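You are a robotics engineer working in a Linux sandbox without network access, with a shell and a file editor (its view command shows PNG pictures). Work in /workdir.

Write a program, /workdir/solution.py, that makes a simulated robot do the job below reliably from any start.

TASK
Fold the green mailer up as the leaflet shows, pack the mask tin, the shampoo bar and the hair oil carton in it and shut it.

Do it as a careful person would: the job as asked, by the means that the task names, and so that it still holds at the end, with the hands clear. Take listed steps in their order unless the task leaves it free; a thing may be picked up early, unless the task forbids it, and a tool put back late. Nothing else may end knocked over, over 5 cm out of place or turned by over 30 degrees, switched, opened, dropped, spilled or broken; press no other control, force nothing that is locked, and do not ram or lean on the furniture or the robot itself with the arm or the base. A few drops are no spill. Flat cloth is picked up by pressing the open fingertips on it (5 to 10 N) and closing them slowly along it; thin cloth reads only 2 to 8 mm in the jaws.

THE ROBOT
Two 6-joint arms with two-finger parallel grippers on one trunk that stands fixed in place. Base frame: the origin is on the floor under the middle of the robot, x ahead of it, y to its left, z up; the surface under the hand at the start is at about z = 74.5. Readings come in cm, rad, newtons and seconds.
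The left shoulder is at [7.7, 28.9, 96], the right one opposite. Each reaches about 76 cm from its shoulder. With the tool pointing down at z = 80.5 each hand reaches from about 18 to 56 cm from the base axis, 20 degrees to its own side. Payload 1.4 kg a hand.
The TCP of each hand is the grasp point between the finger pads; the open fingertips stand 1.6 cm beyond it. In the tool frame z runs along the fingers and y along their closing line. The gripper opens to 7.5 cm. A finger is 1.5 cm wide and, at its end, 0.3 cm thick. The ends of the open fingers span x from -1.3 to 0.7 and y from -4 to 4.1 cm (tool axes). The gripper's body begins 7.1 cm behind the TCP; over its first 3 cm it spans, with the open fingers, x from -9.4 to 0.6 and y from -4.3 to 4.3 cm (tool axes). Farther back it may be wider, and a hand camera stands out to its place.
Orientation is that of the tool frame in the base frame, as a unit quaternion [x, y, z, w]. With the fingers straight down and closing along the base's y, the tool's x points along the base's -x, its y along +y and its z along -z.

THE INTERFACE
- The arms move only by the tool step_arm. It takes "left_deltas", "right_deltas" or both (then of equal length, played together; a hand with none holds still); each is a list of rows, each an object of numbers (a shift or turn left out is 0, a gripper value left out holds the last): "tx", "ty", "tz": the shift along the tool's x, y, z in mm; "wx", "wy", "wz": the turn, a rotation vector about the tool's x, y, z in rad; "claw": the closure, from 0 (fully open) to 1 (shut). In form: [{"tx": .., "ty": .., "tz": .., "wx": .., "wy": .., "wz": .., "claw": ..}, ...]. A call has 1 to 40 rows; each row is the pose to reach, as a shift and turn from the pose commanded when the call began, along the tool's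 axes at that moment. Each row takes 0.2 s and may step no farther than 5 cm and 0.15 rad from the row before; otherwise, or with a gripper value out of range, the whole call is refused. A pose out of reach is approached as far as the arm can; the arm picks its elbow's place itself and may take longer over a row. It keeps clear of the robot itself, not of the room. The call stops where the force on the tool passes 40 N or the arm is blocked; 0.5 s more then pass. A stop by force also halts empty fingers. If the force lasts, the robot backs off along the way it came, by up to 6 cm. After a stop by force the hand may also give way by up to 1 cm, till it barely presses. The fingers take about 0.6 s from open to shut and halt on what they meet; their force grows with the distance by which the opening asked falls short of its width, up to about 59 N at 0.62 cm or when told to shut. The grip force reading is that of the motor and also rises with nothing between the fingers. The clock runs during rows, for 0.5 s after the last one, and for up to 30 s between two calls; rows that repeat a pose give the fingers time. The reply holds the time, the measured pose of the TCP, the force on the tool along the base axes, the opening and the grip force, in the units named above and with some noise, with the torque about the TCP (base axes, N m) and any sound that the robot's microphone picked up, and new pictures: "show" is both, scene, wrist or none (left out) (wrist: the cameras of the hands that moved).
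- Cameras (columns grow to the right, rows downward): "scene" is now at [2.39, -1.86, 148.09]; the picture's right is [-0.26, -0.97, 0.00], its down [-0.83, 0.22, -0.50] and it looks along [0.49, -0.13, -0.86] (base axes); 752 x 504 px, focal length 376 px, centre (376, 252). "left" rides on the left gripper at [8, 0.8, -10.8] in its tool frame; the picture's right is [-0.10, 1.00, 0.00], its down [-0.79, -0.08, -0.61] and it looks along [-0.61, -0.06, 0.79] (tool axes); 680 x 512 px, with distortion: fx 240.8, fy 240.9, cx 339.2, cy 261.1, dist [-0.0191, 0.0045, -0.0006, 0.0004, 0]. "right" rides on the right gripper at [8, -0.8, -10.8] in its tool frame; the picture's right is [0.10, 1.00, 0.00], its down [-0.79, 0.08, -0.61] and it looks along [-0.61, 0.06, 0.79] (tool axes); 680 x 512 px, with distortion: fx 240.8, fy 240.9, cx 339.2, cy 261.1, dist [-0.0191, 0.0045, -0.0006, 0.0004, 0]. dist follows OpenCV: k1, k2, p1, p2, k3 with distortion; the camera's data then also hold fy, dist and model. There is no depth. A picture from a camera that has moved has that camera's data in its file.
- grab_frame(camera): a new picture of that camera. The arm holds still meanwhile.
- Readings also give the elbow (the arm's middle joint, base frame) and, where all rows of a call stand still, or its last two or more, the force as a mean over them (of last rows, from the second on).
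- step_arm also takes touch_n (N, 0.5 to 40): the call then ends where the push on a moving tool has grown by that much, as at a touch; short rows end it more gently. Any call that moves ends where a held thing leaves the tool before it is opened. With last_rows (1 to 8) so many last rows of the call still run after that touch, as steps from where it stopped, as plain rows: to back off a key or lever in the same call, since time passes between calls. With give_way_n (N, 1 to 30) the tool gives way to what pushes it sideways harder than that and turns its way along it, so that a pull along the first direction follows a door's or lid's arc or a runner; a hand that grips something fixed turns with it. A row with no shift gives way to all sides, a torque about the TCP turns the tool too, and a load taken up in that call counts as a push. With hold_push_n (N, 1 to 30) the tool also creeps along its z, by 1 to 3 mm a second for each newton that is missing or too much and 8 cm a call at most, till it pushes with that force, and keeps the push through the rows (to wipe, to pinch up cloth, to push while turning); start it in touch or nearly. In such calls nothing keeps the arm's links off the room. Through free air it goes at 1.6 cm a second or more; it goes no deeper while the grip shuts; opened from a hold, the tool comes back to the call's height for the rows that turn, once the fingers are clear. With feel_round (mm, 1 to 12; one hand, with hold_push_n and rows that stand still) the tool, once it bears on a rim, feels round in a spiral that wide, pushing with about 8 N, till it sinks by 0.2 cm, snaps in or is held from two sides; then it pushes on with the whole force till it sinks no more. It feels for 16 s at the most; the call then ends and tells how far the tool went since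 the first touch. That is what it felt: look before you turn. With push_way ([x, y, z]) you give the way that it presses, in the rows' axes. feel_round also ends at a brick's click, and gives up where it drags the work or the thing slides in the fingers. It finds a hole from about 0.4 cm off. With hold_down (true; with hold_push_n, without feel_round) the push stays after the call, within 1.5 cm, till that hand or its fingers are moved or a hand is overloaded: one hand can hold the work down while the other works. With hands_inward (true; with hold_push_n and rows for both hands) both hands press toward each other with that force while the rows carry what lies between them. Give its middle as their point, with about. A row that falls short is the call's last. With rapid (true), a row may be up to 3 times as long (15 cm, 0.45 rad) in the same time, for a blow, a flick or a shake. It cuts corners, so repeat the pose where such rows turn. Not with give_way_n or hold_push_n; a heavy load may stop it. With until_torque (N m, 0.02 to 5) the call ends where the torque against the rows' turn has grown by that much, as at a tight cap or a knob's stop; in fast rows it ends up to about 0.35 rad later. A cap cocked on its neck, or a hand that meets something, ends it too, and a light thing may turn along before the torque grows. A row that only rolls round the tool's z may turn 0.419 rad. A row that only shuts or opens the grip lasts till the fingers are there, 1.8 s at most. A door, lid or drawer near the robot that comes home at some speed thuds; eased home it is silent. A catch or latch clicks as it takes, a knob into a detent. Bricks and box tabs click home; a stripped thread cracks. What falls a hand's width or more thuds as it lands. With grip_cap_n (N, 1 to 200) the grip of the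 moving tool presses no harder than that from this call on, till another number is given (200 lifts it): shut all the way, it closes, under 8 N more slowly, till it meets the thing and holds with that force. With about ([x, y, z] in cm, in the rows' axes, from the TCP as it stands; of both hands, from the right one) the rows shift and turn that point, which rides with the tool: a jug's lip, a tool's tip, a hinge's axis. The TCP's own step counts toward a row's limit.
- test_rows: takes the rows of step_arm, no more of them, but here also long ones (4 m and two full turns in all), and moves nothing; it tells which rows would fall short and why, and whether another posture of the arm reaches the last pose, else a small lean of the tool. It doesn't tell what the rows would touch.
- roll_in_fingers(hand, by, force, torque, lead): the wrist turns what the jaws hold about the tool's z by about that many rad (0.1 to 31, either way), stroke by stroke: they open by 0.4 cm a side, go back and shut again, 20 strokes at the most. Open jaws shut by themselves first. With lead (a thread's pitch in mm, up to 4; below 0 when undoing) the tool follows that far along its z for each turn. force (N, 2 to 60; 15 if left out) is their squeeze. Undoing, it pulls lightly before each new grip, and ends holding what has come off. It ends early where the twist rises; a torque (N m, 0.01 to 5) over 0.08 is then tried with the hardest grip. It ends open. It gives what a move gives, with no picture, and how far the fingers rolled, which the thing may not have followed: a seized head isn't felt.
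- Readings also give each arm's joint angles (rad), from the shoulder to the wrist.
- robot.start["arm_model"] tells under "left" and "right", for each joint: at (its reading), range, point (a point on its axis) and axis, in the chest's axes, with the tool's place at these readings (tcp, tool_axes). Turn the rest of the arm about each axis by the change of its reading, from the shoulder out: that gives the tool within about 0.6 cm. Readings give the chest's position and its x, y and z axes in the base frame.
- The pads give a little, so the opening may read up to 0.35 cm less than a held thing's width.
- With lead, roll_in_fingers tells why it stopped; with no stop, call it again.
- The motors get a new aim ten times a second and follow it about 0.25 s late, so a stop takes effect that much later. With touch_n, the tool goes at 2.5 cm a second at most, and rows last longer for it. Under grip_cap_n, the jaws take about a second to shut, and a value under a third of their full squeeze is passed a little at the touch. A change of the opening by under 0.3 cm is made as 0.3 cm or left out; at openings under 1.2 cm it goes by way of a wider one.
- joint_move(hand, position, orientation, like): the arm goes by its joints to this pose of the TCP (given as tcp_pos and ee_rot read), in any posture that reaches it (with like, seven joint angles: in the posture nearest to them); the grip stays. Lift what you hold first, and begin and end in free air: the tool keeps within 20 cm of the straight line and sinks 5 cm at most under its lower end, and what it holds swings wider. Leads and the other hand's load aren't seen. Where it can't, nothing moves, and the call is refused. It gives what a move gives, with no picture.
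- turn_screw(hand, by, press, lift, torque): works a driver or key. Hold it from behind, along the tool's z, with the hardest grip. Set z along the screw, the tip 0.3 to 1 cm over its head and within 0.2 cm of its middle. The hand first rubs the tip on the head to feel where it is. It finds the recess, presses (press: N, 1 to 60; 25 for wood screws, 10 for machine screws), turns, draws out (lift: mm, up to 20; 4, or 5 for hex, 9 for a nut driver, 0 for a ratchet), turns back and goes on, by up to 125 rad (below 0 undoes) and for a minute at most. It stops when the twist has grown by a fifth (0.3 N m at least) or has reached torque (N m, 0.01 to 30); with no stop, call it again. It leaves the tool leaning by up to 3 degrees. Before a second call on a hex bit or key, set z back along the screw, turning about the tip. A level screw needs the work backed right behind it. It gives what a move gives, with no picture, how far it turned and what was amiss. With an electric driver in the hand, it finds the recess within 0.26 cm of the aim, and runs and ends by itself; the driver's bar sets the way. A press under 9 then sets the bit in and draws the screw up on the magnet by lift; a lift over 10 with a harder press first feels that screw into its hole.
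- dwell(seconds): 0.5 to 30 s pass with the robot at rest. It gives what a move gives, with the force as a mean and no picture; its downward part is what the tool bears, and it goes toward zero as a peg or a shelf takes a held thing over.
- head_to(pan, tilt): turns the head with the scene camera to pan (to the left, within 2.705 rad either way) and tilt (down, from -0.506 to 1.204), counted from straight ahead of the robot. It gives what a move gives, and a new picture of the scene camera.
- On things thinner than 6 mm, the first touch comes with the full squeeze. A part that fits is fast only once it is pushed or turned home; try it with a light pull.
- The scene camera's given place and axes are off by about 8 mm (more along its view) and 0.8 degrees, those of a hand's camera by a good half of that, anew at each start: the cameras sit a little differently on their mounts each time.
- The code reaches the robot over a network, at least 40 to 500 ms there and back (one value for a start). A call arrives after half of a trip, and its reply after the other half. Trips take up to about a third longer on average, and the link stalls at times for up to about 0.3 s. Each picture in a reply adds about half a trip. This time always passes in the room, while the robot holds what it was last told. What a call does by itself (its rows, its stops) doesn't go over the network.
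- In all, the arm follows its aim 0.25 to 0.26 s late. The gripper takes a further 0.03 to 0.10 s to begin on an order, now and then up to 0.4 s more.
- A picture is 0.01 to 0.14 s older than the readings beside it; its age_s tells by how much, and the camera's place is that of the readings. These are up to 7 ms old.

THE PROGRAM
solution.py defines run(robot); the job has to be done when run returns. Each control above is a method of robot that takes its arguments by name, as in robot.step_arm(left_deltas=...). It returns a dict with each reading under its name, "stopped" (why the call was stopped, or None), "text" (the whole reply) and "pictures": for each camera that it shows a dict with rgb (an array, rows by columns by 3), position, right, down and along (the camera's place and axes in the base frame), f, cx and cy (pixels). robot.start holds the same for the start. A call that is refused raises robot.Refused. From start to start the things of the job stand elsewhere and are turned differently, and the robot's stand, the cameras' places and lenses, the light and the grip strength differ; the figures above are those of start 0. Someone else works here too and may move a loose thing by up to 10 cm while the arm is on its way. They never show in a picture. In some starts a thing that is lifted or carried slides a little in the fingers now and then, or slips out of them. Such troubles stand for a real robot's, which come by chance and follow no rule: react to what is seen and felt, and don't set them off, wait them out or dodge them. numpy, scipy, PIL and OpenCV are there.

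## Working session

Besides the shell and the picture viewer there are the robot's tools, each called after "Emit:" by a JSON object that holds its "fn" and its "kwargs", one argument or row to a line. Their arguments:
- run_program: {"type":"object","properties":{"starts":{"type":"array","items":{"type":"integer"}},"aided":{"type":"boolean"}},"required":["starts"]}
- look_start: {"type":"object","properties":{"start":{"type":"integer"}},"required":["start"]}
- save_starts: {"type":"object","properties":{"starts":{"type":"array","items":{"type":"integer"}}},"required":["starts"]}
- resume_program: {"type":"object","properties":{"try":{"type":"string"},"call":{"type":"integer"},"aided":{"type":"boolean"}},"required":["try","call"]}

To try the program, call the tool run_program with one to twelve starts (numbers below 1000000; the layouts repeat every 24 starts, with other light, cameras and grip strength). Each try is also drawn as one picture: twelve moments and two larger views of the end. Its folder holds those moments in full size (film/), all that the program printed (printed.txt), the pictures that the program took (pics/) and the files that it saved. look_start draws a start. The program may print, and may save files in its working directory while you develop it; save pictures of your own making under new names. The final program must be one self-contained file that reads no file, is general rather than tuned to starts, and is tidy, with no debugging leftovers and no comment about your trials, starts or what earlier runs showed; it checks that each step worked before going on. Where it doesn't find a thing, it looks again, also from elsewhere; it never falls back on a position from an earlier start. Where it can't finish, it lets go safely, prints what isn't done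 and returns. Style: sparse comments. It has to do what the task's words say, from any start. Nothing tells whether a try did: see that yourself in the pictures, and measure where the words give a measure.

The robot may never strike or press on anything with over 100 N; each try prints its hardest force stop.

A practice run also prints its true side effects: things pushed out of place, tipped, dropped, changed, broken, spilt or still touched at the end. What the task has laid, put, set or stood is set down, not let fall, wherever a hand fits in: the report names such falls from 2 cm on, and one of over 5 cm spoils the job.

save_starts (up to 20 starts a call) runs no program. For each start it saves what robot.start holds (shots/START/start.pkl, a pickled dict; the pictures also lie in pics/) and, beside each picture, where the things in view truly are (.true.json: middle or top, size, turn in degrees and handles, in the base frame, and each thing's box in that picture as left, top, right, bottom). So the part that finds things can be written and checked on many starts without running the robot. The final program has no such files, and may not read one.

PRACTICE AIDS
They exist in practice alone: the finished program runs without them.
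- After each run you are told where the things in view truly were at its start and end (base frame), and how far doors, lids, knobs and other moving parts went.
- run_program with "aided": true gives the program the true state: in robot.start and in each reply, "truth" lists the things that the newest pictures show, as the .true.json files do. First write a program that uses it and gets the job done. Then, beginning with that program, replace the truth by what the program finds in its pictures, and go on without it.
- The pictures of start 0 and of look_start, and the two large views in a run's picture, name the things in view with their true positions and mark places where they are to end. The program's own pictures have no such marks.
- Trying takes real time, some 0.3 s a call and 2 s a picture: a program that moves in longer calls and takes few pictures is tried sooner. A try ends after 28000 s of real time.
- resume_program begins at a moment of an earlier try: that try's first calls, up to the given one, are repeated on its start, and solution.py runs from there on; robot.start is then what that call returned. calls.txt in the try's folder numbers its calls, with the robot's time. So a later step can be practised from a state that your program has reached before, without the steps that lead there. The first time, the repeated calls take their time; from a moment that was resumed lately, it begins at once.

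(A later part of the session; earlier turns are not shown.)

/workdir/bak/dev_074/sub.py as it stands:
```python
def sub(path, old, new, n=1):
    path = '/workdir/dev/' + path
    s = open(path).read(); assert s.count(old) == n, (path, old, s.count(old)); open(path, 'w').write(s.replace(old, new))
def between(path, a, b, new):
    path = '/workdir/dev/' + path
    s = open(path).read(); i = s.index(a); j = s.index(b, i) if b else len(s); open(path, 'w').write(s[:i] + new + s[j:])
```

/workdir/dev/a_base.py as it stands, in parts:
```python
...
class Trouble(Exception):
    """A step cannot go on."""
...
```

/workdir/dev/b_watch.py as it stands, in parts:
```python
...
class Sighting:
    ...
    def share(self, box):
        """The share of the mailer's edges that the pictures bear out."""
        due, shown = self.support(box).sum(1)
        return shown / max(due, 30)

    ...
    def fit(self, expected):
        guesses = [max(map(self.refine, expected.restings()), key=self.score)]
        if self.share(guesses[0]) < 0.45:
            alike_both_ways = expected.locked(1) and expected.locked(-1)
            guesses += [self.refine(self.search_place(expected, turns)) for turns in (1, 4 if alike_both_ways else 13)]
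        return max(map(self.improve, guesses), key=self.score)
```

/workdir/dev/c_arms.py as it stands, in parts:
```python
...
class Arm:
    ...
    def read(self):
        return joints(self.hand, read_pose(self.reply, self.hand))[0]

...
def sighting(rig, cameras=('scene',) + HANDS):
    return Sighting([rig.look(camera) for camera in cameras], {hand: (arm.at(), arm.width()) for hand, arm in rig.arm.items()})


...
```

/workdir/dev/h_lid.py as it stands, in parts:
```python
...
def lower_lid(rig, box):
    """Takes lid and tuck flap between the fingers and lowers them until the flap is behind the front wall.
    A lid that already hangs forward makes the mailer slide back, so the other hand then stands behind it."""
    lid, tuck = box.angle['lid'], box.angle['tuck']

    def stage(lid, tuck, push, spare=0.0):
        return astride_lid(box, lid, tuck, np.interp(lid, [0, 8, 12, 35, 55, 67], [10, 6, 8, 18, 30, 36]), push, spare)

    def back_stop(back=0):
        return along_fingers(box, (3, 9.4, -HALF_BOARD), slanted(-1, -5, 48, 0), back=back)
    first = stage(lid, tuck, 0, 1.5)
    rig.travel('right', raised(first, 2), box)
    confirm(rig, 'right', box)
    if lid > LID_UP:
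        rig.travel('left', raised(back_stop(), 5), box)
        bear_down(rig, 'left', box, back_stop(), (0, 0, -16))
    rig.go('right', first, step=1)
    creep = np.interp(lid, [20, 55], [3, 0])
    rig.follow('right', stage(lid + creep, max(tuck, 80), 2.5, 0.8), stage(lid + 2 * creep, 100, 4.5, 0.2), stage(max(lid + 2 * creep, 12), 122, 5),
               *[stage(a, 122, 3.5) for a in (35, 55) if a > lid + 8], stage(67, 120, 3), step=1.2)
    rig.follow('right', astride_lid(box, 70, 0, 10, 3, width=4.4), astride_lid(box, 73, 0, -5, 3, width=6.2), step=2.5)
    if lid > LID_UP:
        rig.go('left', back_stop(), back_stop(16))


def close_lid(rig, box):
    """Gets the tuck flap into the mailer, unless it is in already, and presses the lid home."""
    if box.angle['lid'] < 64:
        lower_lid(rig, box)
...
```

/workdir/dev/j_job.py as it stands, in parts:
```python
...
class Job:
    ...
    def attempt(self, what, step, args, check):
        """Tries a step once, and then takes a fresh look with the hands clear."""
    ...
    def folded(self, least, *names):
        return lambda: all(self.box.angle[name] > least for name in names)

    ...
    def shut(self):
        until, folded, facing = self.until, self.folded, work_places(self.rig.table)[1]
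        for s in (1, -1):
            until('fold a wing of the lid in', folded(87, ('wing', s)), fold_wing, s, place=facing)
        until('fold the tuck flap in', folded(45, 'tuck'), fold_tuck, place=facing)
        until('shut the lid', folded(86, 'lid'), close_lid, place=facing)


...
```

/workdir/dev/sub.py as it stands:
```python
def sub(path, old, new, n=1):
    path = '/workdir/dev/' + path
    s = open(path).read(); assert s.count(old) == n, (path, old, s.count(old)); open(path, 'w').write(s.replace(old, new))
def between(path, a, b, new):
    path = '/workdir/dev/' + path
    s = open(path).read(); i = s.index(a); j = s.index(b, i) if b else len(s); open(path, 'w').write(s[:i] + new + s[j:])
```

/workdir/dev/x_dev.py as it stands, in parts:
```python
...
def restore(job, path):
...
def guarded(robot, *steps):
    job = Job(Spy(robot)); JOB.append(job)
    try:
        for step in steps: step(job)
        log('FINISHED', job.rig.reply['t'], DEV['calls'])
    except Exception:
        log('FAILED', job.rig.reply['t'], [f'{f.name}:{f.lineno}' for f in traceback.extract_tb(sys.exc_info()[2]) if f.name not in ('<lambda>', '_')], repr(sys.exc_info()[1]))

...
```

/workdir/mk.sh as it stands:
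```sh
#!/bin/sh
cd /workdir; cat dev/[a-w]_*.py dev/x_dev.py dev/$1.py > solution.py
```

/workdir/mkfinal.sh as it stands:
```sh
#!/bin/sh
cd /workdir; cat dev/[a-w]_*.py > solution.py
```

Emit:
{"fn": "resume_program", "kwargs": {
  "try": "084_start54",
  "call": 596
}}

```text
start 54: the program ran to its end; ended at 1719 s after 148 calls; force stops 0; side effects: none; picture: runs/086_start54/film.png
truly, at the start (base frame, cm): green mailer middle [44.0, -8.5, 74.6], turned -1.0 degrees; mask tin middle [52.8, -29.9, 75.7], turned -41.0 degrees; green mailer inside top [44.0, -8.1, 74.8], turned -1.0 degrees; shampoo bar middle [34.7, 27.6, 75.5], turned -108.0 degrees; hair oil carton middle [59.1, 24.8, 75.6], turned -105.0 degrees; green mailer left outer wall middle [31.0, -8.4, 74.6], turned to -0.0 degrees (shut 90.0, open 0.0); green mailer left wall top middle [27.5, -8.3, 74.6], turned to 0.0 degrees (shut 90.0, open 0.0); green mailer left front ear middle [31.9, -17.0, 74.6], turned to -0.0 degrees (shut 90.0, open 0.0); green mailer left inner wall middle [24.0, -8.3, 74.6], turned to 0.0 degrees (shut 90.0, open 0.0); green mailer left back ear middle [32.0, 0.3, 74.6], turned to 0.0 degrees (shut 90.0, open 0.0); green mailer front wall middle [43.9, -17.3, 74.6], turned to 0.0 degrees (shut 90.0, open 0.0); green mailer left lid wing middle [33.1, 9.1, 74.6], turned to 0.0 degrees (shut 90.0, open 0.0); green mailer back wall middle [44.0, 0.3, 74.6], turned to -0.0 degrees (shut 90.0, open 0.0); green mailer lid middle [44.1, 9.0, 74.6], turned to -0.0 degrees (shut 90.0, open 0.0); green mailer tuck flap middle [44.2, 17.2, 74.6], turned to -0.0 degrees (shut 90.0, open 0.0); green mailer right front ear middle [55.9, -17.3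, 74.6], turned to -0.0 degrees (shut 90.0, open 0.0)
truly, at the end (base frame, cm): green mailer middle [43.3, -1.2, 74.6], turned -73.0 degrees; mask tin middle [41.9, 3.6, 76.0], turned 46.0 degrees; green mailer inside top [43.7, -1.0, 74.8], turned -73.0 degrees; shampoo bar middle [44.3, -6.4, 75.8], turned -73.0 degrees; hair oil carton middle [43.0, -1.4, 75.9], turned -73.0 degrees; green mailer left lid wing middle [40.5, 6.9, 82.2], turned to 94.9 degrees (shut 90.0, open 0.0); green mailer left wall top middle [40.5, 7.9, 81.0], turned to 89.7 degrees (shut 90.0, open 0.0); green mailer tuck flap middle [37.5, -2.9, 86.0], turned to 61.1 degrees (shut 90.0, open 0.0); green mailer right lid wing middle [45.5, -9.5, 82.2], turned to 91.7 degrees (shut 90.0, open 0.0); green mailer left outer wall middle [40.4, 8.3, 77.8], turned to 89.6 degrees (shut 90.0, open 0.0); green mailer left inner wall middle [40.6, 7.6, 77.9], turned to 89.6 degrees (shut 90.0, open 0.0); green mailer right wall top middle [46.1, -10.3, 81.0], turned to 89.6 degrees (shut 90.0, open 0.0); green mailer right outer wall middle [46.2, -10.6, 77.8], turned to 89.6 degrees (shut 90.0, open 0.0); green mailer right inner wall middle [45.9, -9.9, 77.9], turned to 89.8 degrees (shut 90.0, open 0.0); green mailer lid middle [44.2, -0.9, 84.1], turned to 53.9 degrees (shut 90.0, open 0.0); green mailer front wall middle [37.9, -2.8, 77.8], turned to 90.9 degrees (shut 90.0, open 0.0)
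truly, parts that move: green mailer left outer wall turns from 90 (shut) to 0 (open) degrees: -0 at the start, -0 to 89.6 on the way, 89.6 at the end; green mailer left wall top turns from 90 (shut) to 0 (open) degrees: 0 at the start, 0 to 90.3 on the way, 89.7 at the end; green mailer left front ear turns from 90 (shut) to 0 (open) degrees: -0 at the start, -0 to -0 on the way, -0 at the end; green mailer left inner wall turns from 90 (shut) to 0 (open) degrees: 0 at the start, 0 to 89.6 on the way, 89.6 at the end; green mailer left back ear turns from 90 (shut) to 0 (open) degrees: 0 at the start, 0 to 0 on the way, 0 at the end; green mailer front wall turns from 90 (shut) to 0 (open) degrees: 0 at the start, 0 to 91.3 on the way, 90.9 at the end; green mailer left lid wing turns from 90 (shut) to 0 (open) degrees: 0 at the start, 0 to 95.2 on the way, 94.9 at the end; green mailer back wall turns from 90 (shut) to 0 (open) degrees: -0 at the start, -0 to 91.2 on the way, 91.2 at the end
```

```bash
cd /workdir; d=$(ls -d runs/086*); cut -c1-200 $d/log.txt
```

```text
== shut the lid 1441.5 cp 596
STOP 1475.5 call 616 lower_lid:1912>follow:977 stopped in row 1 (right hand): the held thing left the tool; the commanded pose is now the
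      obs50 q0.86 [43.4  0.7] -86 FW=92 BW=92 lid=52 TF=65 RFE=90 RBE=90 ROW=89 RWT=90 RIW=90 RLW=94 LFE=90 LBE=90 LOW=89 LWT=90 LIW=90 LLW=95
== shut the lid 1509.0 cp 634
      obs51 q0.86 [43.6  0.5] -83
== shut the lid 1575.8 cp 670
      obs52 q0.84 [44.1  0.2] -78
== shut the lid 1643.4 cp 706
STOP 1680.2 call 724 lower_lid:1912>follow:977 stopped in row 1 (right hand): the held thing left the tool; the commanded pose is now the
STOP 1686.0 call 728 lower_lid:1912>follow:977 stopped in row 1 (right hand): the held thing left the tool; the commanded pose is now the
      obs53 q0.86 [44.5  0.1] -73
FAILED 1717.9 ['guarded:2246', 'go:2264', 'shut:2069', 'until:2025'] Trouble('it was not possible to shut the lid')
```

```bash
cd /workdir && python3 - <<'E'
exec(open('dev/sub.py').read())
sub('h_lid.py', """        rig.go('left', back_stop(), back_stop(16))
""", """        rig.go('left', back_stop(), back_stop(16))
    seen = sighting(rig)
    now = seen.fit(box.folded({'lid': 75, 'tuck': 100}))
    if seen.share(now) > 0.6 and now.angle['tuck'] < 88:
        raise Trouble('the tuck flap is not behind the front wall')
""")
E
cat > dev/e2.py <<'E'

def run(robot):
    def go(job):
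        global LID_UP
        restore(job, '084_start54/cp_565')
        LID_UP = 90
        job.attempt('shut', close_lid, (), None)
        LID_UP = 15
        job.shut()
    guarded(robot, go)
E
./mk.sh e2
```

```text
(no output)
```

Emit:
{"fn": "resume_program", "kwargs": {
  "try": "084_start54",
  "call": 565,
  "aided": true
}}

```text
start 54: the program ran to its end; ended at 1521 s after 77 calls; force stops 0; side effects: none; picture: runs/087_start54/film.png
truly, at the start (base frame, cm): green mailer middle [44.0, -8.5, 74.6], turned -1.0 degrees; mask tin middle [52.8, -29.9, 75.7], turned -41.0 degrees; green mailer inside top [44.0, -8.1, 74.8], turned -1.0 degrees; shampoo bar middle [34.7, 27.6, 75.5], turned -108.0 degrees; hair oil carton middle [59.1, 24.8, 75.6], turned -105.0 degrees; green mailer left outer wall middle [31.0, -8.4, 74.6], turned to -0.0 degrees (shut 90.0, open 0.0); green mailer left wall top middle [27.5, -8.3, 74.6], turned to 0.0 degrees (shut 90.0, open 0.0); green mailer left front ear middle [31.9, -17.0, 74.6], turned to -0.0 degrees (shut 90.0, open 0.0); green mailer left inner wall middle [24.0, -8.3, 74.6], turned to 0.0 degrees (shut 90.0, open 0.0); green mailer left back ear middle [32.0, 0.3, 74.6], turned to 0.0 degrees (shut 90.0, open 0.0); green mailer front wall middle [43.9, -17.3, 74.6], turned to 0.0 degrees (shut 90.0, open 0.0); green mailer left lid wing middle [33.1, 9.1, 74.6], turned to 0.0 degrees (shut 90.0, open 0.0); green mailer back wall middle [44.0, 0.3, 74.6], turned to -0.0 degrees (shut 90.0, open 0.0); green mailer lid middle [44.1, 9.0, 74.6], turned to -0.0 degrees (shut 90.0, open 0.0); green mailer tuck flap middle [44.2, 17.2, 74.6], turned to -0.0 degrees (shut 90.0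, open 0.0); green mailer right front ear middle [55.9, -17.3, 74.6], turned to -0.0 degrees (shut 90.0, open 0.0)
truly, at the end (base frame, cm): green mailer left wall top middle [41.2, 8.6, 81.0], turned to 90.2 degrees (shut 90.0, open 0.0); green mailer right wall top middle [42.0, -10.5, 81.0], turned to 89.9 degrees (shut 90.0, open 0.0); green mailer left outer wall middle [41.2, 8.9, 77.8], turned to 89.6 degrees (shut 90.0, open 0.0); green mailer left lid wing middle [41.4, 7.6, 78.4], turned to 95.1 degrees (shut 90.0, open 0.0); green mailer left inner wall middle [41.3, 8.2, 77.9], turned to 89.2 degrees (shut 90.0, open 0.0); green mailer right outer wall middle [42.0, -10.8, 77.8], turned to 89.6 degrees (shut 90.0, open 0.0); green mailer right lid wing middle [42.1, -9.6, 78.4], turned to 91.8 degrees (shut 90.0, open 0.0); green mailer right inner wall middle [42.0, -10.1, 77.9], turned to 89.4 degrees (shut 90.0, open 0.0); green mailer lid middle [41.7, -0.9, 80.7], turned to 91.4 degrees (shut 90.0, open 0.0); green mailer front wall middle [35.9, -1.2, 77.8], turned to 89.3 degrees (shut 90.0, open 0.0); green mailer back wall middle [47.2, -0.7, 77.8], turned to 91.0 degrees (shut 90.0, open 0.0)
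truly, parts that move: green mailer left outer wall turns from 90 (shut) to 0 (open) degrees: -0 at the start, -0 to 89.6 on the way, 89.6 at the end; green mailer left wall top turns from 90 (shut) to 0 (open) degrees: 0 at the start, 0 to 90.3 on the way, 90.2 at the end; green mailer left front ear turns from 90 (shut) to 0 (open) degrees: -0 at the start, -0 to -0 on the way, -0 at the end; green mailer left inner wall turns from 90 (shut) to 0 (open) degrees: 0 at the start, 0 to 89.2 on the way, 89.2 at the end; green mailer left back ear turns from 90 (shut) to 0 (open) degrees: 0 at the start, 0 to 0 on the way, 0 at the end; green mailer front wall turns from 90 (shut) to 0 (open) degrees: 0 at the start, 0 to 89.9 on the way, 89.3 at the end; green mailer left lid wing turns from 90 (shut) to 0 (open) degrees: 0 at the start, 0 to 95.2 on the way, 95.1 at the end; green mailer back wall turns from 90 (shut) to 0 (open) degrees: -0 at the start, -0 to 91.2 on the way, 91 at the end
Trying to shut: the tuck flap is not behind the front wall.
```

```bash
cd /workdir; d=$(ls -d runs/087*); cut -c1-200 $d/log.txt
```

```text
== shut 1389.6 cp 565
      obs49 q0.83 [43.1  0.4] -88 FW=91 BW=91 lid=77 TF=76 RFE=90 RBE=90 ROW=90 RWT=90 RIW=90 RLW=31/92 LFE=90 LBE=90 LOW=89 LWT=90 LIW=90 LLW=91/95
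TROUBLE the tuck flap is not behind the front wall ['close_lid:1924', 'lower_lid:1918']
      obs50 q0.78 [43.2  0.3] -88 lid=45 RLW=91 LLW=95
      obs51 q0.86 [43.1  0.3] -88
== shut the lid 1442.3 cp 600
STOP 1484.5 call 623 lower_lid:1912>follow:977 stopped in row 1 (right hand): the held thing left the tool; the commanded pose is now the
      obs52 q0.85 [42.7  0.2] -88 lid=78 TF=99 RLW=97/92
      obs53 q0.92 [42.8  0.4] -88 lid=94 TF=90 RLW=91
FINISHED 1520.0 642
```

```bash
cd /workdir && rm -rf bak/dev_087 && cp -r dev bak/dev_087 && cat dev/b_view.py dev/d_calib.py
```

```text
# ---------------------------------------------------------------- pictures

WOOD = np.float32([193, 163, 126])


class View:
    """A picture with its camera: T takes camera axes (right, down, along) into the base frame."""

    def __init__(self, pic, gains=1):
        self.rgb = np.float32(pic['rgb']) * np.float32(gains)
        U, _, V = np.linalg.svd(np.column_stack([pic['right'], pic['down'], pic['along']]))
        self.T = self.given = pose(pic['position'], U @ V)
        self.f = np.array([pic['f'], pic.get('fy', pic['f'])])
        self.c = np.array([pic['cx'], pic['cy']])
        self.dist = np.array(pic.get('dist', np.zeros(5)), float)
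        self.green = self.rgb[..., 1] - self.rgb[..., 0]
        self.tint = self.green / (self.rgb.sum(2) + 30)

    def pixels(self, P):
        z = np.maximum(P[..., 2], 1e-3)
        x, y = np.clip(P[..., 0] / z, -2.2, 2.2), np.clip(P[..., 1] / z, -2.2, 2.2)
        k1, k2, p1, p2, k3 = self.dist
        r2 = x * x + y * y
        g = 1 + r2 * (k1 + r2 * (k2 + r2 * k3))
        return np.stack([x * g + 2 * p1 * x * y + p2 * (r2 + 2 * x * x),
                         y * g + p1 * (r2 + 2 * y * y) + 2 * p2 * x * y], -1) * self.f + self.c

    def project(self, pts):
        return self.pixels(apply(inv(self.T), pts))

    def rays(self, uv):
        K = np.array([[self.f[0], 0, self.c[0]], [0, self.f[1], self.c[1]], [0, 0, 1]])
        xy = cv2.undistortPoints(np.asarray(uv, float).reshape(-1, 1, 2), K, self.dist).reshape(-1, 2)
        return np.c_[xy, np.ones(len(xy))] @ self.T[:3, :3].T

    def on_level(self, uv, z):
        d = self.rays(uv)
        return self.T[:3, 3] + d * ((z - self.T[2, 3]) / d[:, 2:])

    def sample(self, image, pts, outside=0.0):
        uv = self.project(pts).astype(np.float32)
        return cv2.remap(image, uv[..., 0], uv[..., 1], cv2.INTER_LINEAR, borderValue=(outside,) * 4)

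    @cached_property
    def wood(self):
        """The colour of the table's wood in this picture, or its usual one if little of it shows."""
        seen = self.sample(cv2.blur(self.rgb, (3, 3)), level(np.arange(28, 70), np.arange(-45, 45))).reshape(-1, 3)
        red, green, blue = seen.T
        wood = seen[(red > 0.9 * green) & (red > 1.06 * blue) & (green > 65)]
        return np.median(wood, axis=0) if len(wood) > 20 else WOOD

    def balance(self):
        """The gains that take the camera's colour cast out."""
        return WOOD / self.wood * self.wood[1] / WOOD[1]

    @cached_property
    def features(self):
        return cv2.GaussianBlur(np.dstack([self.tint, self.green, np.log(self.rgb[..., :2] + 10)]), (0, 0), 0.6)

    @cached_property
    def tones(self):
        """Log red over green, green over blue and brightness, each less that of the table's wood."""
        L = np.log((cv2.GaussianBlur(self.rgb, (0, 0), 0.6) + 6) / (self.wood + 6))
        return np.dstack([L[..., 0] - L[..., 1], L[..., 1] - L[..., 2], L[..., 1]])


def level(xs, ys, z=TABLE):
    return np.stack(np.broadcast_arrays(xs[:, None], ys[None], z), -1).astype(float)


# ---------------------------------------------------------------- the flat blank

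RIGHT_HALF = [
    [(1.2, -11.95), (9.3, -11.95)], [(9.8, -11.68), (12.14, -11.68), (14.77, -10.2), (14.77, -6.5)],
    [(14.9, -5.82), (16.0, -5.82)], [(16.9, -5.39), (23, -5.1), (23, -4.2)], [(23, -1.8), (23, 1.8)],
    [(23, 4.2), (23, 5.1), (16.9, 5.39)], [(16, 5.82), (14.9, 5.82)],
    [(14.77, 6.5), (14.77, 10.2), (12.14, 11.68), (10.3, 11.68)],
    [(10, 12.55), (11, 13.11), (12, 13.99), (13, 15.18), (14.14, 16.91), (14.14, 20.46), (9, 22.28)],
    [(8.28, 23.3), (8.28, 26.47), (8.11, 27.33), (7.62, 28.06), (6.89, 28.55), (6.03, 28.72), (0, 28.72)]]
SILHOUETTE = np.array([(x, y, 0) for x, y in both_halves(sum(RIGHT_HALF, []))])


def blank_outline():
    pts, ways = [], []
    for run in RIGHT_HALF:
        for a, b in zip(np.array(run), np.array(run[1:])):
            n = int(np.ceil(np.linalg.norm(b - a) / 0.3))
            pts += list(a + (np.arange(n)[:, None] + 0.5) / n * (b - a))
            ways += [unit([(b - a)[1], (a - b)[0]])] * n
    pts, ways = np.c_[pts, np.full(len(pts), HALF_BOARD)], np.c_[ways, np.zeros(len(ways))]
    return np.r_[pts, pts * [-1, 1, 1]], np.r_[ways, ways * [-1, 1, 1]]


def outline_hits(view, C, reach):
    """Where green turns to wood across the outline, for the mailer at C in camera axes."""
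    P, N = blank_outline()
    uv = view.pixels(apply(C, P))
    t = view.pixels(apply(C, P + 0.05 * np.cross(EZ, N))) - uv
    n = t[:, ::-1] * [1, -1] / (np.linalg.norm(t, axis=1, keepdims=True) + 1e-9)
    n *= np.sign(((view.pixels(apply(C, P + 0.05 * N)) - uv) * n).sum(1, keepdims=True))
    s = np.arange(-reach - 4, reach + 4.01, 0.5)
    Q = (uv[:, None] + s[None, :, None] * n[:, None]).T[::-1]
    green, tint = (map_coordinates(im, Q, order=1, cval=np.nan).T for im in (view.green, view.tint))
    drop = -gaussian_filter1d(np.nan_to_num(green), 1.5, axis=1, order=1)
    score = np.zeros_like(drop)
    score[:, 8:-8] = (tint[:, :-16] > 0.06) & (tint[:, 16:] < -0.025)
    score *= drop * (1 - 0.5 * np.abs(s) / (reach + 4))
    i, k = np.arange(len(P)), np.clip(score.argmax(1), 1, len(s) - 2)
    a, b, c = drop[i, k - 1], drop[i, k], drop[i, k + 1]
    off = s[k] + 0.5 * np.clip(0.5 * (a - c) / (a - 2 * b + c - 1e-9), -1, 1)
    good = (score[i, k] > 1.2) & (apply(C, P)[:, 2] > 2)
    return P[good], (uv + off[:, None] * n)[good], n[good]


def fit_blank(view, M, reaches=(40, 25, 15, 8, 5, 3, 3)):
    """The flat blank's pose in camera axes, refined from M, and that fit's information matrix; or None."""
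    C = inv(view.T) @ M
    for reach in reaches:
        P, hits, n = outline_hits(view, C, reach)
        if len(P) < 80:
            return None
        for _ in range(3):
            def misses(x):
                return ((view.pixels(apply(small(x) @ C, P)) - hits) * n).sum(1)
            r = misses(np.zeros(6))
            J = np.array([(misses(1e-4 * e) - r) / 1e-4 for e in np.eye(6)]).T
            w = 1 / (1 + (r / max(0.6, reach / 4)) ** 2)
            H = J.T @ (J * w[:, None])
            C = small(-np.linalg.solve(H + np.diag([1, 1, 1, 0.12, 0.12, 0.12]) * (reach / 3) ** 2, J.T @ (w * r))) @ C
    return (C, H) if np.mean(np.abs(r) < 0.7) > 0.8 else None


def search_blank(view):
    """The flat blank's rough pose, from its silhouette at any heading; or None."""
    cell = 0.5
    grid = level(np.arange(-15, 110, cell), np.arange(-75, 75, cell))
    tint = view.sample(view.tint, grid)
    votes = (tint > 0.06).astype(np.float32) - (tint < -0.04)
    half, best = 62, (0, None)
    for yaw in range(0, 360, 3):
        shape = np.zeros((2 * half + 1, 2 * half + 1), np.uint8)
        corners = (SILHOUETTE @ rot(EZ, yaw).T)[:, :2] / cell + half
        cv2.fillPoly(shape, [np.round(corners[:, ::-1] * 16).astype(np.int32)], 1, shift=4)
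        _, score, _, (j, i) = cv2.minMaxLoc(cv2.matchTemplate(votes, shape.astype(np.float32), cv2.TM_CCORR))
        if score / shape.sum() > best[0]:
            best = score / shape.sum(), lying(*grid[i + half, j + half, :2], yaw)
    return best[1] if best[0] > 0.6 else None


# ---------------------------------------------------------------- the table

def first_step(tones, places):
    """The first place at which the wood suddenly gives way to something paler or darker, else the last one."""
    rows = np.ma.median(np.ma.masked_invalid(tones), axis=1).filled(np.nan)
    wood = np.c_[rows[:, 0] + rows[:, 1], rows[:, 2]] / [0.11, 0.3]
    drop = np.nan_to_num(np.minimum(wood[:-5], wood[1:-4]) - np.maximum(wood[4:-1], wood[5:])).max(1)
    return places[np.argmax(drop > 1) + 3] if drop.max() > 1 else places[-1]


class Table:
    """The table's free part: its front edge, its ends, and points on the leaflet that stands at the back."""

    def __init__(self, view, M):
        def wood(xs, ys, least=-np.inf):
            grid = level(xs, ys)
            tones = view.sample(view.tones, grid, np.nan)
            blank = np.zeros(grid.shape[:2], np.uint8)
            corners = (apply(M, SILHOUETTE)[:, :2] - grid[0, 0, :2]) / (grid[1, 1] - grid[0, 0])[:2]
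            cv2.fillPoly(blank, [np.int32(corners[:, ::-1])], 1)
            return np.where(((cv2.dilate(blank, np.ones((5, 5))) > 0) | (tones[..., 2] < least))[..., None], np.nan, tones)
        xs, ys = np.arange(45, 14, -0.5), np.arange(-40, 40, 0.5)
        self.front = first_step(wood(xs, ys), xs)
        xs, ys = np.arange(self.front + 2, self.front + 60, 0.5), np.arange(36, 70, 0.5)
        self.left, self.right = (first_step(wood(xs, s * ys, -0.7).swapaxes(0, 1), s * ys) for s in (1, -1))
        xs, ys = np.arange(55, 105, 0.5), np.arange(max(self.right, -55) + 2, 55, 0.5)
        pale = cv2.morphologyEx((wood(xs, ys)[..., :2].sum(-1) < -0.24).astype(np.uint8), cv2.MORPH_CLOSE, np.ones((3, 3)))
        pale = cv2.morphologyEx(pale, cv2.MORPH_OPEN, np.ones((21, 21)), borderValue=0)
        foot = np.c_[xs[pale.argmax(0)], ys][pale.any(0)][::3] if pale.any() else np.c_[np.full(len(ys), self.front + 48), ys][::3]
        self.back = foot[:, 0].min()
        self.leaflet = np.array([(*p, TABLE + z) for p in foot for z in np.arange(0, 30, 2.5)])

    def room(self, points, radius=0.0):
        """How far points keep from the walls that may stand at the table's ends."""
        return np.min(np.minimum(self.left - points[..., 1], points[..., 1] - self.right) - radius)


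# ---------------------------------------------------------------- calibration on the flat blank

def solve_calibration(cals, sightings, fingers, M):
    """Fits both arms and the blank's place to the hand cameras' sightings of the blank and of their own fingers."""
    data = {}
    for hand in HANDS:
        rows = []
        for view, C, H in sightings[hand]:
            q = joints(hand, view.read)[0]
            spread = np.linalg.inv(H) * 0.4 ** 2 + np.diag([0.05] * 3 + [0.09] * 3) ** 2
            rows.append((q, weight_torques(hand, q), view.slack, inv(view.read) @ view.given, C, np.linalg.inv(np.linalg.cholesky(spread))))
        data[hand] = [np.array(column) for column in zip(*rows)]

    def misses(x):
        cals['left'].x, cals['right'].x = x[:24], x[24:48]
        out = [(x[:48] - np.tile(Calibration.PRIOR, 2)) / np.tile(Calibration.SPREAD, 2)]
        for hand, cal in cals.items():
            q, torques, slack, mount, C, weigh = data[hand]
            tips, pixels = fingers[hand]
            E = C @ inv(lying(*x[48:])) @ cal.stand() @ chain(hand, q + cal.slip(torques, slack))[0] @ mount @ cal.seat()
            out.append((weigh @ np.c_[E[:, :3, 3], np.degrees(rotvec(E[:, :3, :3]))][..., None]).ravel())
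            out.append((sightings[hand][0][0].pixels(apply(inv(mount[0] @ cal.seat()), tips)) - pixels).ravel() / 0.5)
        return np.concatenate(out)

    x = np.r_[cals['left'].x, cals['right'].x, M[:2, 3], heading(M)]
    for k in range(12):
        r = misses(x)
        J = np.array([(misses(x + 1e-5 * e) - r) / 1e-5 for e in np.eye(len(x))]).T
        w = (1 + (r / (30 if k < 3 else 2.5)) ** 2) ** -0.5
        x = x - np.linalg.lstsq(J * w[:, None], r * w, rcond=None)[0]
    misses(x)
    return lying(*x[48:])


def finger_ends(width):
    return np.array([[0.58, -width / 2 - 0.18, 1.58], [0.58, width / 2 + 0.18, 1.58]])


def fingertip_pixels(light, guess):
    """The end of each dark finger near its guessed pixel, in a picture of brightness."""
    found = []
    for u, v in np.round(guess).astype(int):
        patch = cv2.resize(light[v - 30:v + 40, u - 35:u + 35].astype(np.float32), None, fx=6, fy=6, interpolation=cv2.INTER_CUBIC)
        dark, bright = np.percentile(patch, 5), np.median(patch[:120])
        for _ in range(2):
            _, labels = cv2.connectedComponents((patch < (dark + bright) / 2).astype(np.uint8))
            rows, cols = np.nonzero(labels == np.bincount(labels[-1], labels[-1] > 0).argmax())
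            top, col = rows.min(), cols[rows < rows.min() + 9].mean()
            bright = np.median(patch[max(0, top - 30):max(1, top - 10), max(0, int(col) - 20):int(col) + 20])
        found.append([u - 35 + (col + 0.5) / 6 - 0.5, v - 30 + top / 6 - 0.5])
    return np.array(found)


def viewpoints(rig, hand, M):
    """Varied poses above the blank from which the hand's camera sees much of it."""
    s, arm, rng = SIDE[hand], rig.arm[hand], np.random.default_rng(0)
    view = rig.look(hand)
    mount, outline = inv(arm.at()) @ view.T, apply(M, blank_outline()[0])
    for k in range(3000):
        if k % 3:
            R = rot(EZ, -s * rng.uniform(-40, 120)) @ rot(EY, rng.uniform(-45, 25)) @ rot(EX, rng.uniform(-40, 40)) @ DOWN
        else:
            R = rot(EX, -s * rng.uniform(30, 55)) @ rot(EZ, -s * rng.uniform(-90, 110)) @ DOWN
        T = pose([rng.uniform(32, 52), s * rng.uniform(-12, 24), rng.uniform(82, 90)], R)
        P = apply(inv(T @ mount), outline)
        uv = view.pixels(P)
        seen = (P[:, 2] > 4) & (np.linalg.norm(P, axis=1) < 38) & (uv > 15).all(1) & (uv < [665, 330]).all(1)
        if seen.mean() > 0.4 and arm.room(Aim(T)) > 0.1 and gap(T, arm.aim.T)[1] > 25 and rig.clear(hand, [Aim(T)], floor=TABLE + 4.5):
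            yield T


def find_blank(view):
    """The flat blank's pose in camera axes, or None."""
    M = search_blank(view)
    fit = None if M is None else fit_blank(view, M, (8, 5, 3, 3))
    return fit[0] if fit else None


def calibrate(rig, count=14):
    """Calibrates both arms and all cameras on the flat blank. Returns its pose, or None if it was moved meanwhile."""
    scene = rig.look('scene')
    seen, sightings, fingers = find_blank(scene), {h: [] for h in HANDS}, {}
    if seen is None:
        return None
    M = lying(*(scene.T @ seen)[:2, 3], heading(scene.T @ seen))
    for hand in HANDS:
        for _, T in zip(range(2 * count), viewpoints(rig, hand, M)):
            rig.go(hand, Aim(T, 7.5), step=4)
            view = rig.look(hand)
            fit = fit_blank(view, M)
            sightings[hand] += [(view, *fit)] if fit else []
            if len(sightings[hand]) == count:
                break
        rig.go(hand, aside(hand), step=4)
        if len(sightings[hand]) < count // 2:
            return None
        view, tips = sightings[hand][0][0], finger_ends(rig.arm[hand].width())
        light = np.percentile([sighting[0].rgb.max(2) for sighting in sightings[hand]], 75, axis=0)
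        fingers[hand] = tips, fingertip_pixels(light, view.pixels(apply(inv(view.given) @ view.read, tips)))
    again = find_blank(rig.look('scene'))
    if again is None or gap(seen, again)[0] > 0.4:
        return None
    fitted = solve_calibration({h: rig.arm[h].cal for h in HANDS}, sightings, fingers, M)
    rig.scene_seat = inv(scene.given) @ M @ inv(again)
    for arm in rig.arm.values():
        arm.cal.frame = M @ inv(fitted)
        arm.aim = Aim(arm.at(), arm.aim.width)
    return M
```

```bash
cd /workdir && cat dev/g_items.py; ./mkfinal.sh; awk '{l=length($0); if(l>150)a++; if(l>140)b++; if(l>130)c++; if(l>120)d++} END{print NR,a,b,c,d}' solution.py; python3 -m pyflakes solution.py 2>&1 | head; which black autopep8 yapf ruff
```

```text
# ---------------------------------------------------------------- the three things

PACKING_LEAN = -32


class Thing:
    """A thing to pack. Its frame: origin in the middle of its underside, x the way that the fingers close on it."""

    def __init__(self, name, size, colour, slot, is_round=False):
        self.name, self.size, self.colour, self.round, self.T = name, np.array(size), colour, is_round, None
        self.slot = pose((slot, 0.4, HALF_BOARD), rot(EZ, 180))

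    def turns(self):
        return [pose((0, 0, 0), rot(EZ, a)) for a in range(0, 360, 30 if self.round else 180)]

    def outline(self):
        w, d, _ = self.size / 2
        if self.round:
            return np.array([(w * cosd(a), w * sind(a), 0) for a in range(0, 360, 20)])
        return np.array([(w, -d, 0), (w, d, 0), (-w, d, 0), (-w, -d, 0)])

    def cloud(self, T=None):
        rim = along_outline(self.outline(), 0.9)[0]
        return apply(self.T if T is None else T, np.r_[rim + 0.8 * EZ, rim + self.size[2] * EZ, rim / 2 + self.size[2] * EZ])

    def grip(self, lean):
        R = rot(EX, lean) @ np.column_stack([EY, EX, -EZ])
        return pose((self.size[2] - 0.75) * EZ - (TIP - 0.55) * R[:, 2], R)


def new_things():
    return [Thing('mask tin', (5.5, 5.5, 2.4), 'white', -3.0, True), Thing('shampoo bar', (4.0, 5.6, 2.0), 'pink', 3.75),
            Thing('hair oil carton', (2.4, 7.2, 2.2), 'yellow', 0.5)]


def hulls(mask):
    filled = np.zeros(mask.shape, np.uint8)
    joined = cv2.morphologyEx(mask.astype(np.uint8), cv2.MORPH_CLOSE, np.ones((11, 11)))
    for contour in cv2.findContours(joined, cv2.RETR_EXTERNAL, cv2.CHAIN_APPROX_SIMPLE)[0]:
        if len(contour) > 3 and max(cv2.boundingRect(contour)[2:]) < 200:
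            cv2.fillConvexPoly(filled, cv2.convexHull(contour), 1)
    return filled > 0


def colour_votes(view, colour):
    """For each pixel: 1 for a thing's own colour, a half for its label, 0 for what is dark and -1 for the rest."""
    red, blue, light = np.moveaxis(view.tones, -1, 0)
    white = (red + blue + 0.2 * np.minimum(light, 0) < -0.17) & (red > -0.32) & (red < -0.03) & (light > -0.7)
    white = cv2.morphologyEx(white.astype(np.uint8), cv2.MORPH_OPEN, np.ones((3, 3))) > 0
    own = {'pink': (red > 0.05) & (red - blue > 0.3) & (blue < -0.1) & (light > -1.7), 'yellow': (blue > 0.3) & (red > -0.14) & (light > -1.7)}
    own['white'] = white & ~hulls(own['pink']) & ~hulls(own['yellow'] & (light > -0.5))
    votes = -((light > -0.7) | (red < -0.4)).astype(np.float32)
    votes[hulls(own[colour]) | (cv2.morphologyEx((own[colour] | white).astype(np.uint8), cv2.MORPH_CLOSE, np.ones((7, 7))) > 0)] = 0.5
    votes[own[colour]] = 1
    return votes


def locate(thing, views, centre, reach, z=TABLE):
    """Where a thing stands on a level within reach of a centre, from its silhouette in the views; or None."""
    votes, top = [colour_votes(view, thing.colour) for view in views], z + thing.size[2] * (1 if thing.round else 0.5)
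    grid = level(*(np.arange(c - r - 5, c + r + 5, 0.4) for c, r in zip(centre, np.broadcast_to(reach, 2))), top)
    peaks = np.zeros(grid.shape[:2], np.float32)
    for view, vote in zip(views, votes):
        own = view.sample((vote == 1).astype(np.float32), grid)
        peaks = np.maximum(peaks, cv2.GaussianBlur(own, (0, 0), 3.5) - 2 * cv2.blur(own, (35, 35)))
    best = (0, None)
    for _ in range(4):
        _, height, _, (j, i) = cv2.minMaxLoc(peaks)
        cv2.circle(peaks, (j, i), 12, 0, -1)
        if height > 0.08:
            best = max(best, fit_thing(thing, views, votes, grid[i, j], z), key=lambda found: found[0])
    return best[1] if best[0] > 0.8 else None


def fit_thing(thing, views, votes, spot, z, yaws=range(-90, 90, 12)):
    """The pose near a spot whose silhouette gathers the most votes, and how well the best view bears it out."""
    cell, half = 0.1, 60
    grid = level(*(c + cell * np.arange(-half - 30, half + 31) for c in spot[:2]), spot[2])
    maps = [view.sample(vote, grid) for view, vote in zip(views, votes)]

    def shape(view, yaw):
        rim = apply(pose((*spot[:2], z), rot(EZ, yaw)), thing.outline())
        corners, eye = np.r_[rim + thing.size[2] * EZ, rim[:0] if thing.round or z > TABLE else rim], view.T[:3, 3]
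        flat = eye + (corners - eye) * (spot[2] - eye[2]) / (corners[:, 2:] - eye[2])
        hull = cv2.convexHull(np.int32(((flat - spot)[:, 1::-1] / cell + half) * 16))
        return cv2.fillConvexPoly(np.zeros((2 * half + 1,) * 2, np.float32), hull, 1, shift=4)

    def match(yaw):
        total = sum((view.f[0] / np.linalg.norm(view.T[:3, 3] - spot)) ** 2 * cv2.matchTemplate(m, shape(view, yaw), cv2.TM_CCORR)
                    for view, m in zip(views, maps))
        _, score, _, (j, i) = cv2.minMaxLoc(total)
        return score, yaw, i, j
    _, yaw, i, j = match(0) if thing.round else max(map(match, max(map(match, yaws))[1] + np.arange(-12, 12, 2)))
    sure = []
    for view, m in zip(views, maps):
        inside, patch = shape(view, yaw), m[i:i + 2 * half + 1, j:j + 2 * half + 1]
        core, ring = patch[cv2.erode(inside, np.ones((6, 6))) > 0], patch[cv2.dilate(inside, np.ones((27, 27))) > cv2.dilate(inside, np.ones((11, 11)))]
        sure.append(min(np.mean(core > 0.2), (1.25 if thing.round else 2.5) * np.mean(core > 0.75)) - 2 * np.mean(ring > 0.75))
    return max(sure), pose((*grid[i + half, j + half, :2], z), rot(EZ, yaw))


def grip_room(rig, hand, T, width, points, rise):
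    """The smallest margin, in reach or in distance, of a hand that comes down from above."""
    margin, other = min(10 * rig.arm[hand].room(Aim(shifted(T, height * EZ))) - 0.6 for height in (0, rise)), rig.arm[OTHER[hand]].parts()
    for height in (0, rise / 2, rise):
        if margin > 0:
            E = shifted(T, height * EZ)
            parts = capsules(hand, E, width)
            margin = min(margin, rig.wall_gap(parts) - 1.5, arm_gap(parts, other) - 4, point_gaps(E, width, parts, points).min() + 0.3)
    return margin


def ways_to_take(rig, thing, points, leans, skews):
    """Each free way of taking a thing: its cost, the hand, its lean, the thing's pose as held, and the opening."""
    ways = []
    for hand, lean, skew in product(HANDS, leans, skews[:1] if thing.round else skews):
        options = []
        for turn, spare in product(thing.turns(), (1.9, 1.3)):
            start = thing.T @ turn @ pose((0, 0, 0), rot(EZ, skew))
            width = thing.size[0] + spare + abs(skew) / 25
            room = grip_room(rig, hand, start @ thing.grip(lean), width, points, 5)
            if room > 0:
                ease = min(rig.arm[hand].room(Aim(start @ thing.grip(lean))), 0.5)
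                options.append((abs(lean) / 8 + abs(skew) / 3 - 8 * min(room, 1) - 10 * ease - spare, hand, lean, start, width))
        ways += sorted(options, key=lambda way: way[0])[:1]
    return sorted(ways, key=lambda way: way[0])


def free_spots(rig, thing, areas):
    """Places outside the given areas where a thing can wait, lengthwise to a shoulder, each with a cost."""
    table, spots = rig.table, []
    grid = level(np.arange(table.front + 5, 68, 1.5), np.arange(table.right + 9, min(table.left - 9, 55), 1.5)).reshape(-1, 3)
    for spot in grid[distance_from(areas, grid) > np.hypot(*thing.size[:2]) / 2 + 2]:
        distance, way = from_shoulder('left' if spot[1] > 0 else 'right', spot)
        crowd = min(np.linalg.norm(other.T[:3, 3] - spot) for other in rig.things if other is not thing)
        if 27 < distance < 60 and crowd > 10 and np.linalg.norm(table.leaflet - spot, axis=1).min() > 10:
            cost = np.linalg.norm(spot - thing.T[:3, 3]) / 3 + abs(distance - 45) / 3 + max(0, 13 - crowd)
            spots.append((cost, pose(spot, np.column_stack([np.cross(way, EZ), way, EZ]))))
    return sorted(spots, key=lambda spot: spot[0])[:80]


def confirm_thing(rig, hand, thing):
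    """Looks at a thing from just above it and returns the small shift that brings the last sighting onto it."""
    before = thing.T
    seen = locate(thing, [rig.look(hand)], before[:2, 3], 12, before[2, 3])
    if seen is None:
        raise Moved(f'the {thing.name} is not where it was')
    thing.T = min((seen @ turn for turn in thing.turns()), key=lambda T: gap(T, before)[1]) if not thing.round else pose(seen[:3, 3], before[:3, :3])
    if gap(thing.T, before)[0] > 1.2 or gap(thing.T, before)[1] > 15:
        raise Moved(f'the {thing.name} has been moved')
    return thing.T @ inv(before)


def carry(rig, box, thing, way, goal, rise):
    """Takes the thing up and sets it down at a goal, which it comes down to from a height."""
    _, hand, lean, start, width = way
    G, arm = thing.grip(lean), rig.arm[hand]
    rig.travel(hand, Aim(shifted(start @ G, 5 * EZ), width), box)
    start = confirm_thing(rig, hand, thing) @ start
    rig.go(hand, Aim(shifted(start @ G, 1.8 * EZ)))
    rig.settle(hand)
    rig.go(hand, Aim(start @ G), step=1)
    rig.go(hand, Aim(start @ G, 0), grip=18)

    def check_hold():
        if abs(arm.width() - thing.size[0]) > 0.5:
            raise Trouble(f'the {thing.name} is not held as it should be')
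    check_hold()
    rig.load, arm.aim = apply(inv(G), thing.cloud(np.eye(4))) - 0.8 * G[2, :3], arm.aim.but(width=0)
    rig.go(hand, Aim(shifted(start @ G, (8 if in_mailer(box, thing) else 2.8) * EZ)), step=1.5)
    rig.travel(hand, Aim(shifted(goal @ G, rise * EZ)), box, but=thing)
    check_hold()
    rig.settle(hand)
    rig.go(hand, Aim(shifted(goal @ G, 0.6 * EZ)), step=1.2)
    rig.settle(hand)
    rig.go(hand, Aim(goal @ G, push=(0, 0, -2)), step=0.4)
    check_hold()
    rig.load, thing.T = None, goal
    rig.go(hand, Aim(goal @ G, thing.size[0] + (0.5 if in_mailer(box, thing) else 1.2)), step=4)
    rig.go(hand, Aim(shifted(goal @ G, max(rise, 5) * EZ)), step=1, grip=200)
    if not in_mailer(box, thing):
        rig.go(hand, arm.aim.but(width=7.5))
        confirm_thing(rig, hand, thing)


def in_mailer(box, thing):
    x, y, _ = apply(inv(box.M), thing.T[:3, 3])
    return abs(x) < 9 and abs(y) < 5.5 and box.angle['front'] > 60


def seen_inside(thing, view):
    """Whether the head's camera shows the thing lying on the mailer's floor near where it was put."""
    z = TABLE + 2 * HALF_BOARD
    spot = np.r_[thing.T[:2, 3], z + thing.size[2]]
    sure, T = fit_thing(thing, [view], [colour_votes(view, thing.colour)], spot, z, [heading(thing.T)])
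    thing.T = T if sure > 0.6 else thing.T
    return sure > 0.6


def draw_nearer(rig, box, thing):
    """Hooks a fingertip over the far side of a thing that is too far off for a grip, and draws it toward the shoulder."""
    hand = 'left' if thing.T[1, 3] > 0 else 'right'
    way, roll, hooks = from_shoulder(hand, thing.T[:3, 3])[1], 100 * SIDE[hand], []
    for out, depth in [(way, thing.size[0])] if thing.round else [(s * thing.T[:3, k], thing.size[k]) for s in (1, -1) for k in (0, 1)]:
        tip = thing.T[:3, 3] + (depth / 2 + 1) * out + (way - out * (way @ out)) + (thing.size[2] - 0.2) * EZ
        hooks += [(out @ way, tip, out)] * int(from_shoulder(hand, tip)[0] < 76)
    if not hooks:
        raise Trouble(f'the {thing.name} is out of reach')
    _, tip, out = max(hooks, key=lambda hook: hook[0])
    others, track = cKDTree(rig.obstacles(box, thing)[:, :2]), [tip]
    while len(track) < 11 and others.query((thing.cloud() - len(track) * out)[:, :2])[0].min() > 0.3:
        track.append(track[-1] - out)
    rig.travel(hand, fingertip(hand, tip + 3 * EZ, roll=roll), box)
    rig.settle(hand)
    drag(rig, {hand: track}, 2, roll)
    thing.T = shifted(thing.T, track[-1] - tip)
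    rig.go(hand, rig.arm[hand].aim.but(width=7.5))
    confirm_thing(rig, hand, thing)


def set_aside(rig, box, thing, areas):
    """Moves a thing out of the areas, to where it is easy to take for packing."""
    points = rig.obstacles(box, thing)
    ways = ways_to_take(rig, thing, points, (0, -15, 15, -30, 30, -44), (0, 22, -22))
    if not ways:
        return draw_nearer(rig, box, thing)
    for (_, spot), way in sorted(product(free_spots(rig, thing, areas), ways), key=lambda pair: pair[0][0] + pair[1][0]):
        for turn in thing.turns()[::3 if thing.round else 1]:
            if grip_room(rig, way[1], spot @ turn @ thing.grip(way[2]), thing.size[0] + 1.2, points, 5) > 0.3:
                return carry(rig, box, thing, way, spot @ turn, 2.8)
    raise Trouble(f'there is no room to set the {thing.name} aside')


def pack(rig, box, thing):
    """Sets a thing in its place in the mailer, or first where a hand can take it the right way round."""
    ways = ways_to_take(rig, thing, rig.obstacles(box, thing), (PACKING_LEAN,), (0, 12, -12))
    if not ways:
        return set_aside(rig, box, thing, [apply(box.M, rectangle(-18, 18, -14, 16))])
    if thing is rig.things[-1]:
        spread_things(rig, box, thing)
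    carry(rig, box, thing, ways[0], box.M @ thing.slot, 8)


def spread_things(rig, box, carton):
    """Opens the fingers between the tin and the bar, which slides them apart to leave room for the carton."""
    hand, T = 'left', box.M @ shifted(carton.slot @ carton.grip(PACKING_LEAN), -0.5 * EZ)
    rig.travel(hand, Aim(shifted(T, 7 * EZ), 0), box)
    confirm(rig, hand, box)
    rig.go(hand, Aim(shifted(T, 2.2 * EZ)), step=1.5)
    rig.settle(hand)
    rig.go(hand, Aim(T), step=1)
    rig.go(hand, Aim(T, 3.5), step=0.3)
    rig.go(hand, Aim(T, 2), Aim(shifted(T, 7 * EZ)), step=1.2)
2087 2 19 40 81
python3.13: No module named pyflakeswhich: no black in (/usr/local/sbin:/usr/local/bin:/usr/sbin:/usr/bin:/sbin:/bin)
which: no autopep8 in (/usr/local/sbin:/usr/local/bin:/usr/sbin:/usr/bin:/sbin:/bin)
which: no yapf in (/usr/local/sbin:/usr/local/bin:/usr/sbin:/usr/bin:/sbin:/bin)
which: no ruff in (/usr/local/sbin:/usr/local/bin:/usr/sbin:/usr/bin:/sbin:/bin)
```

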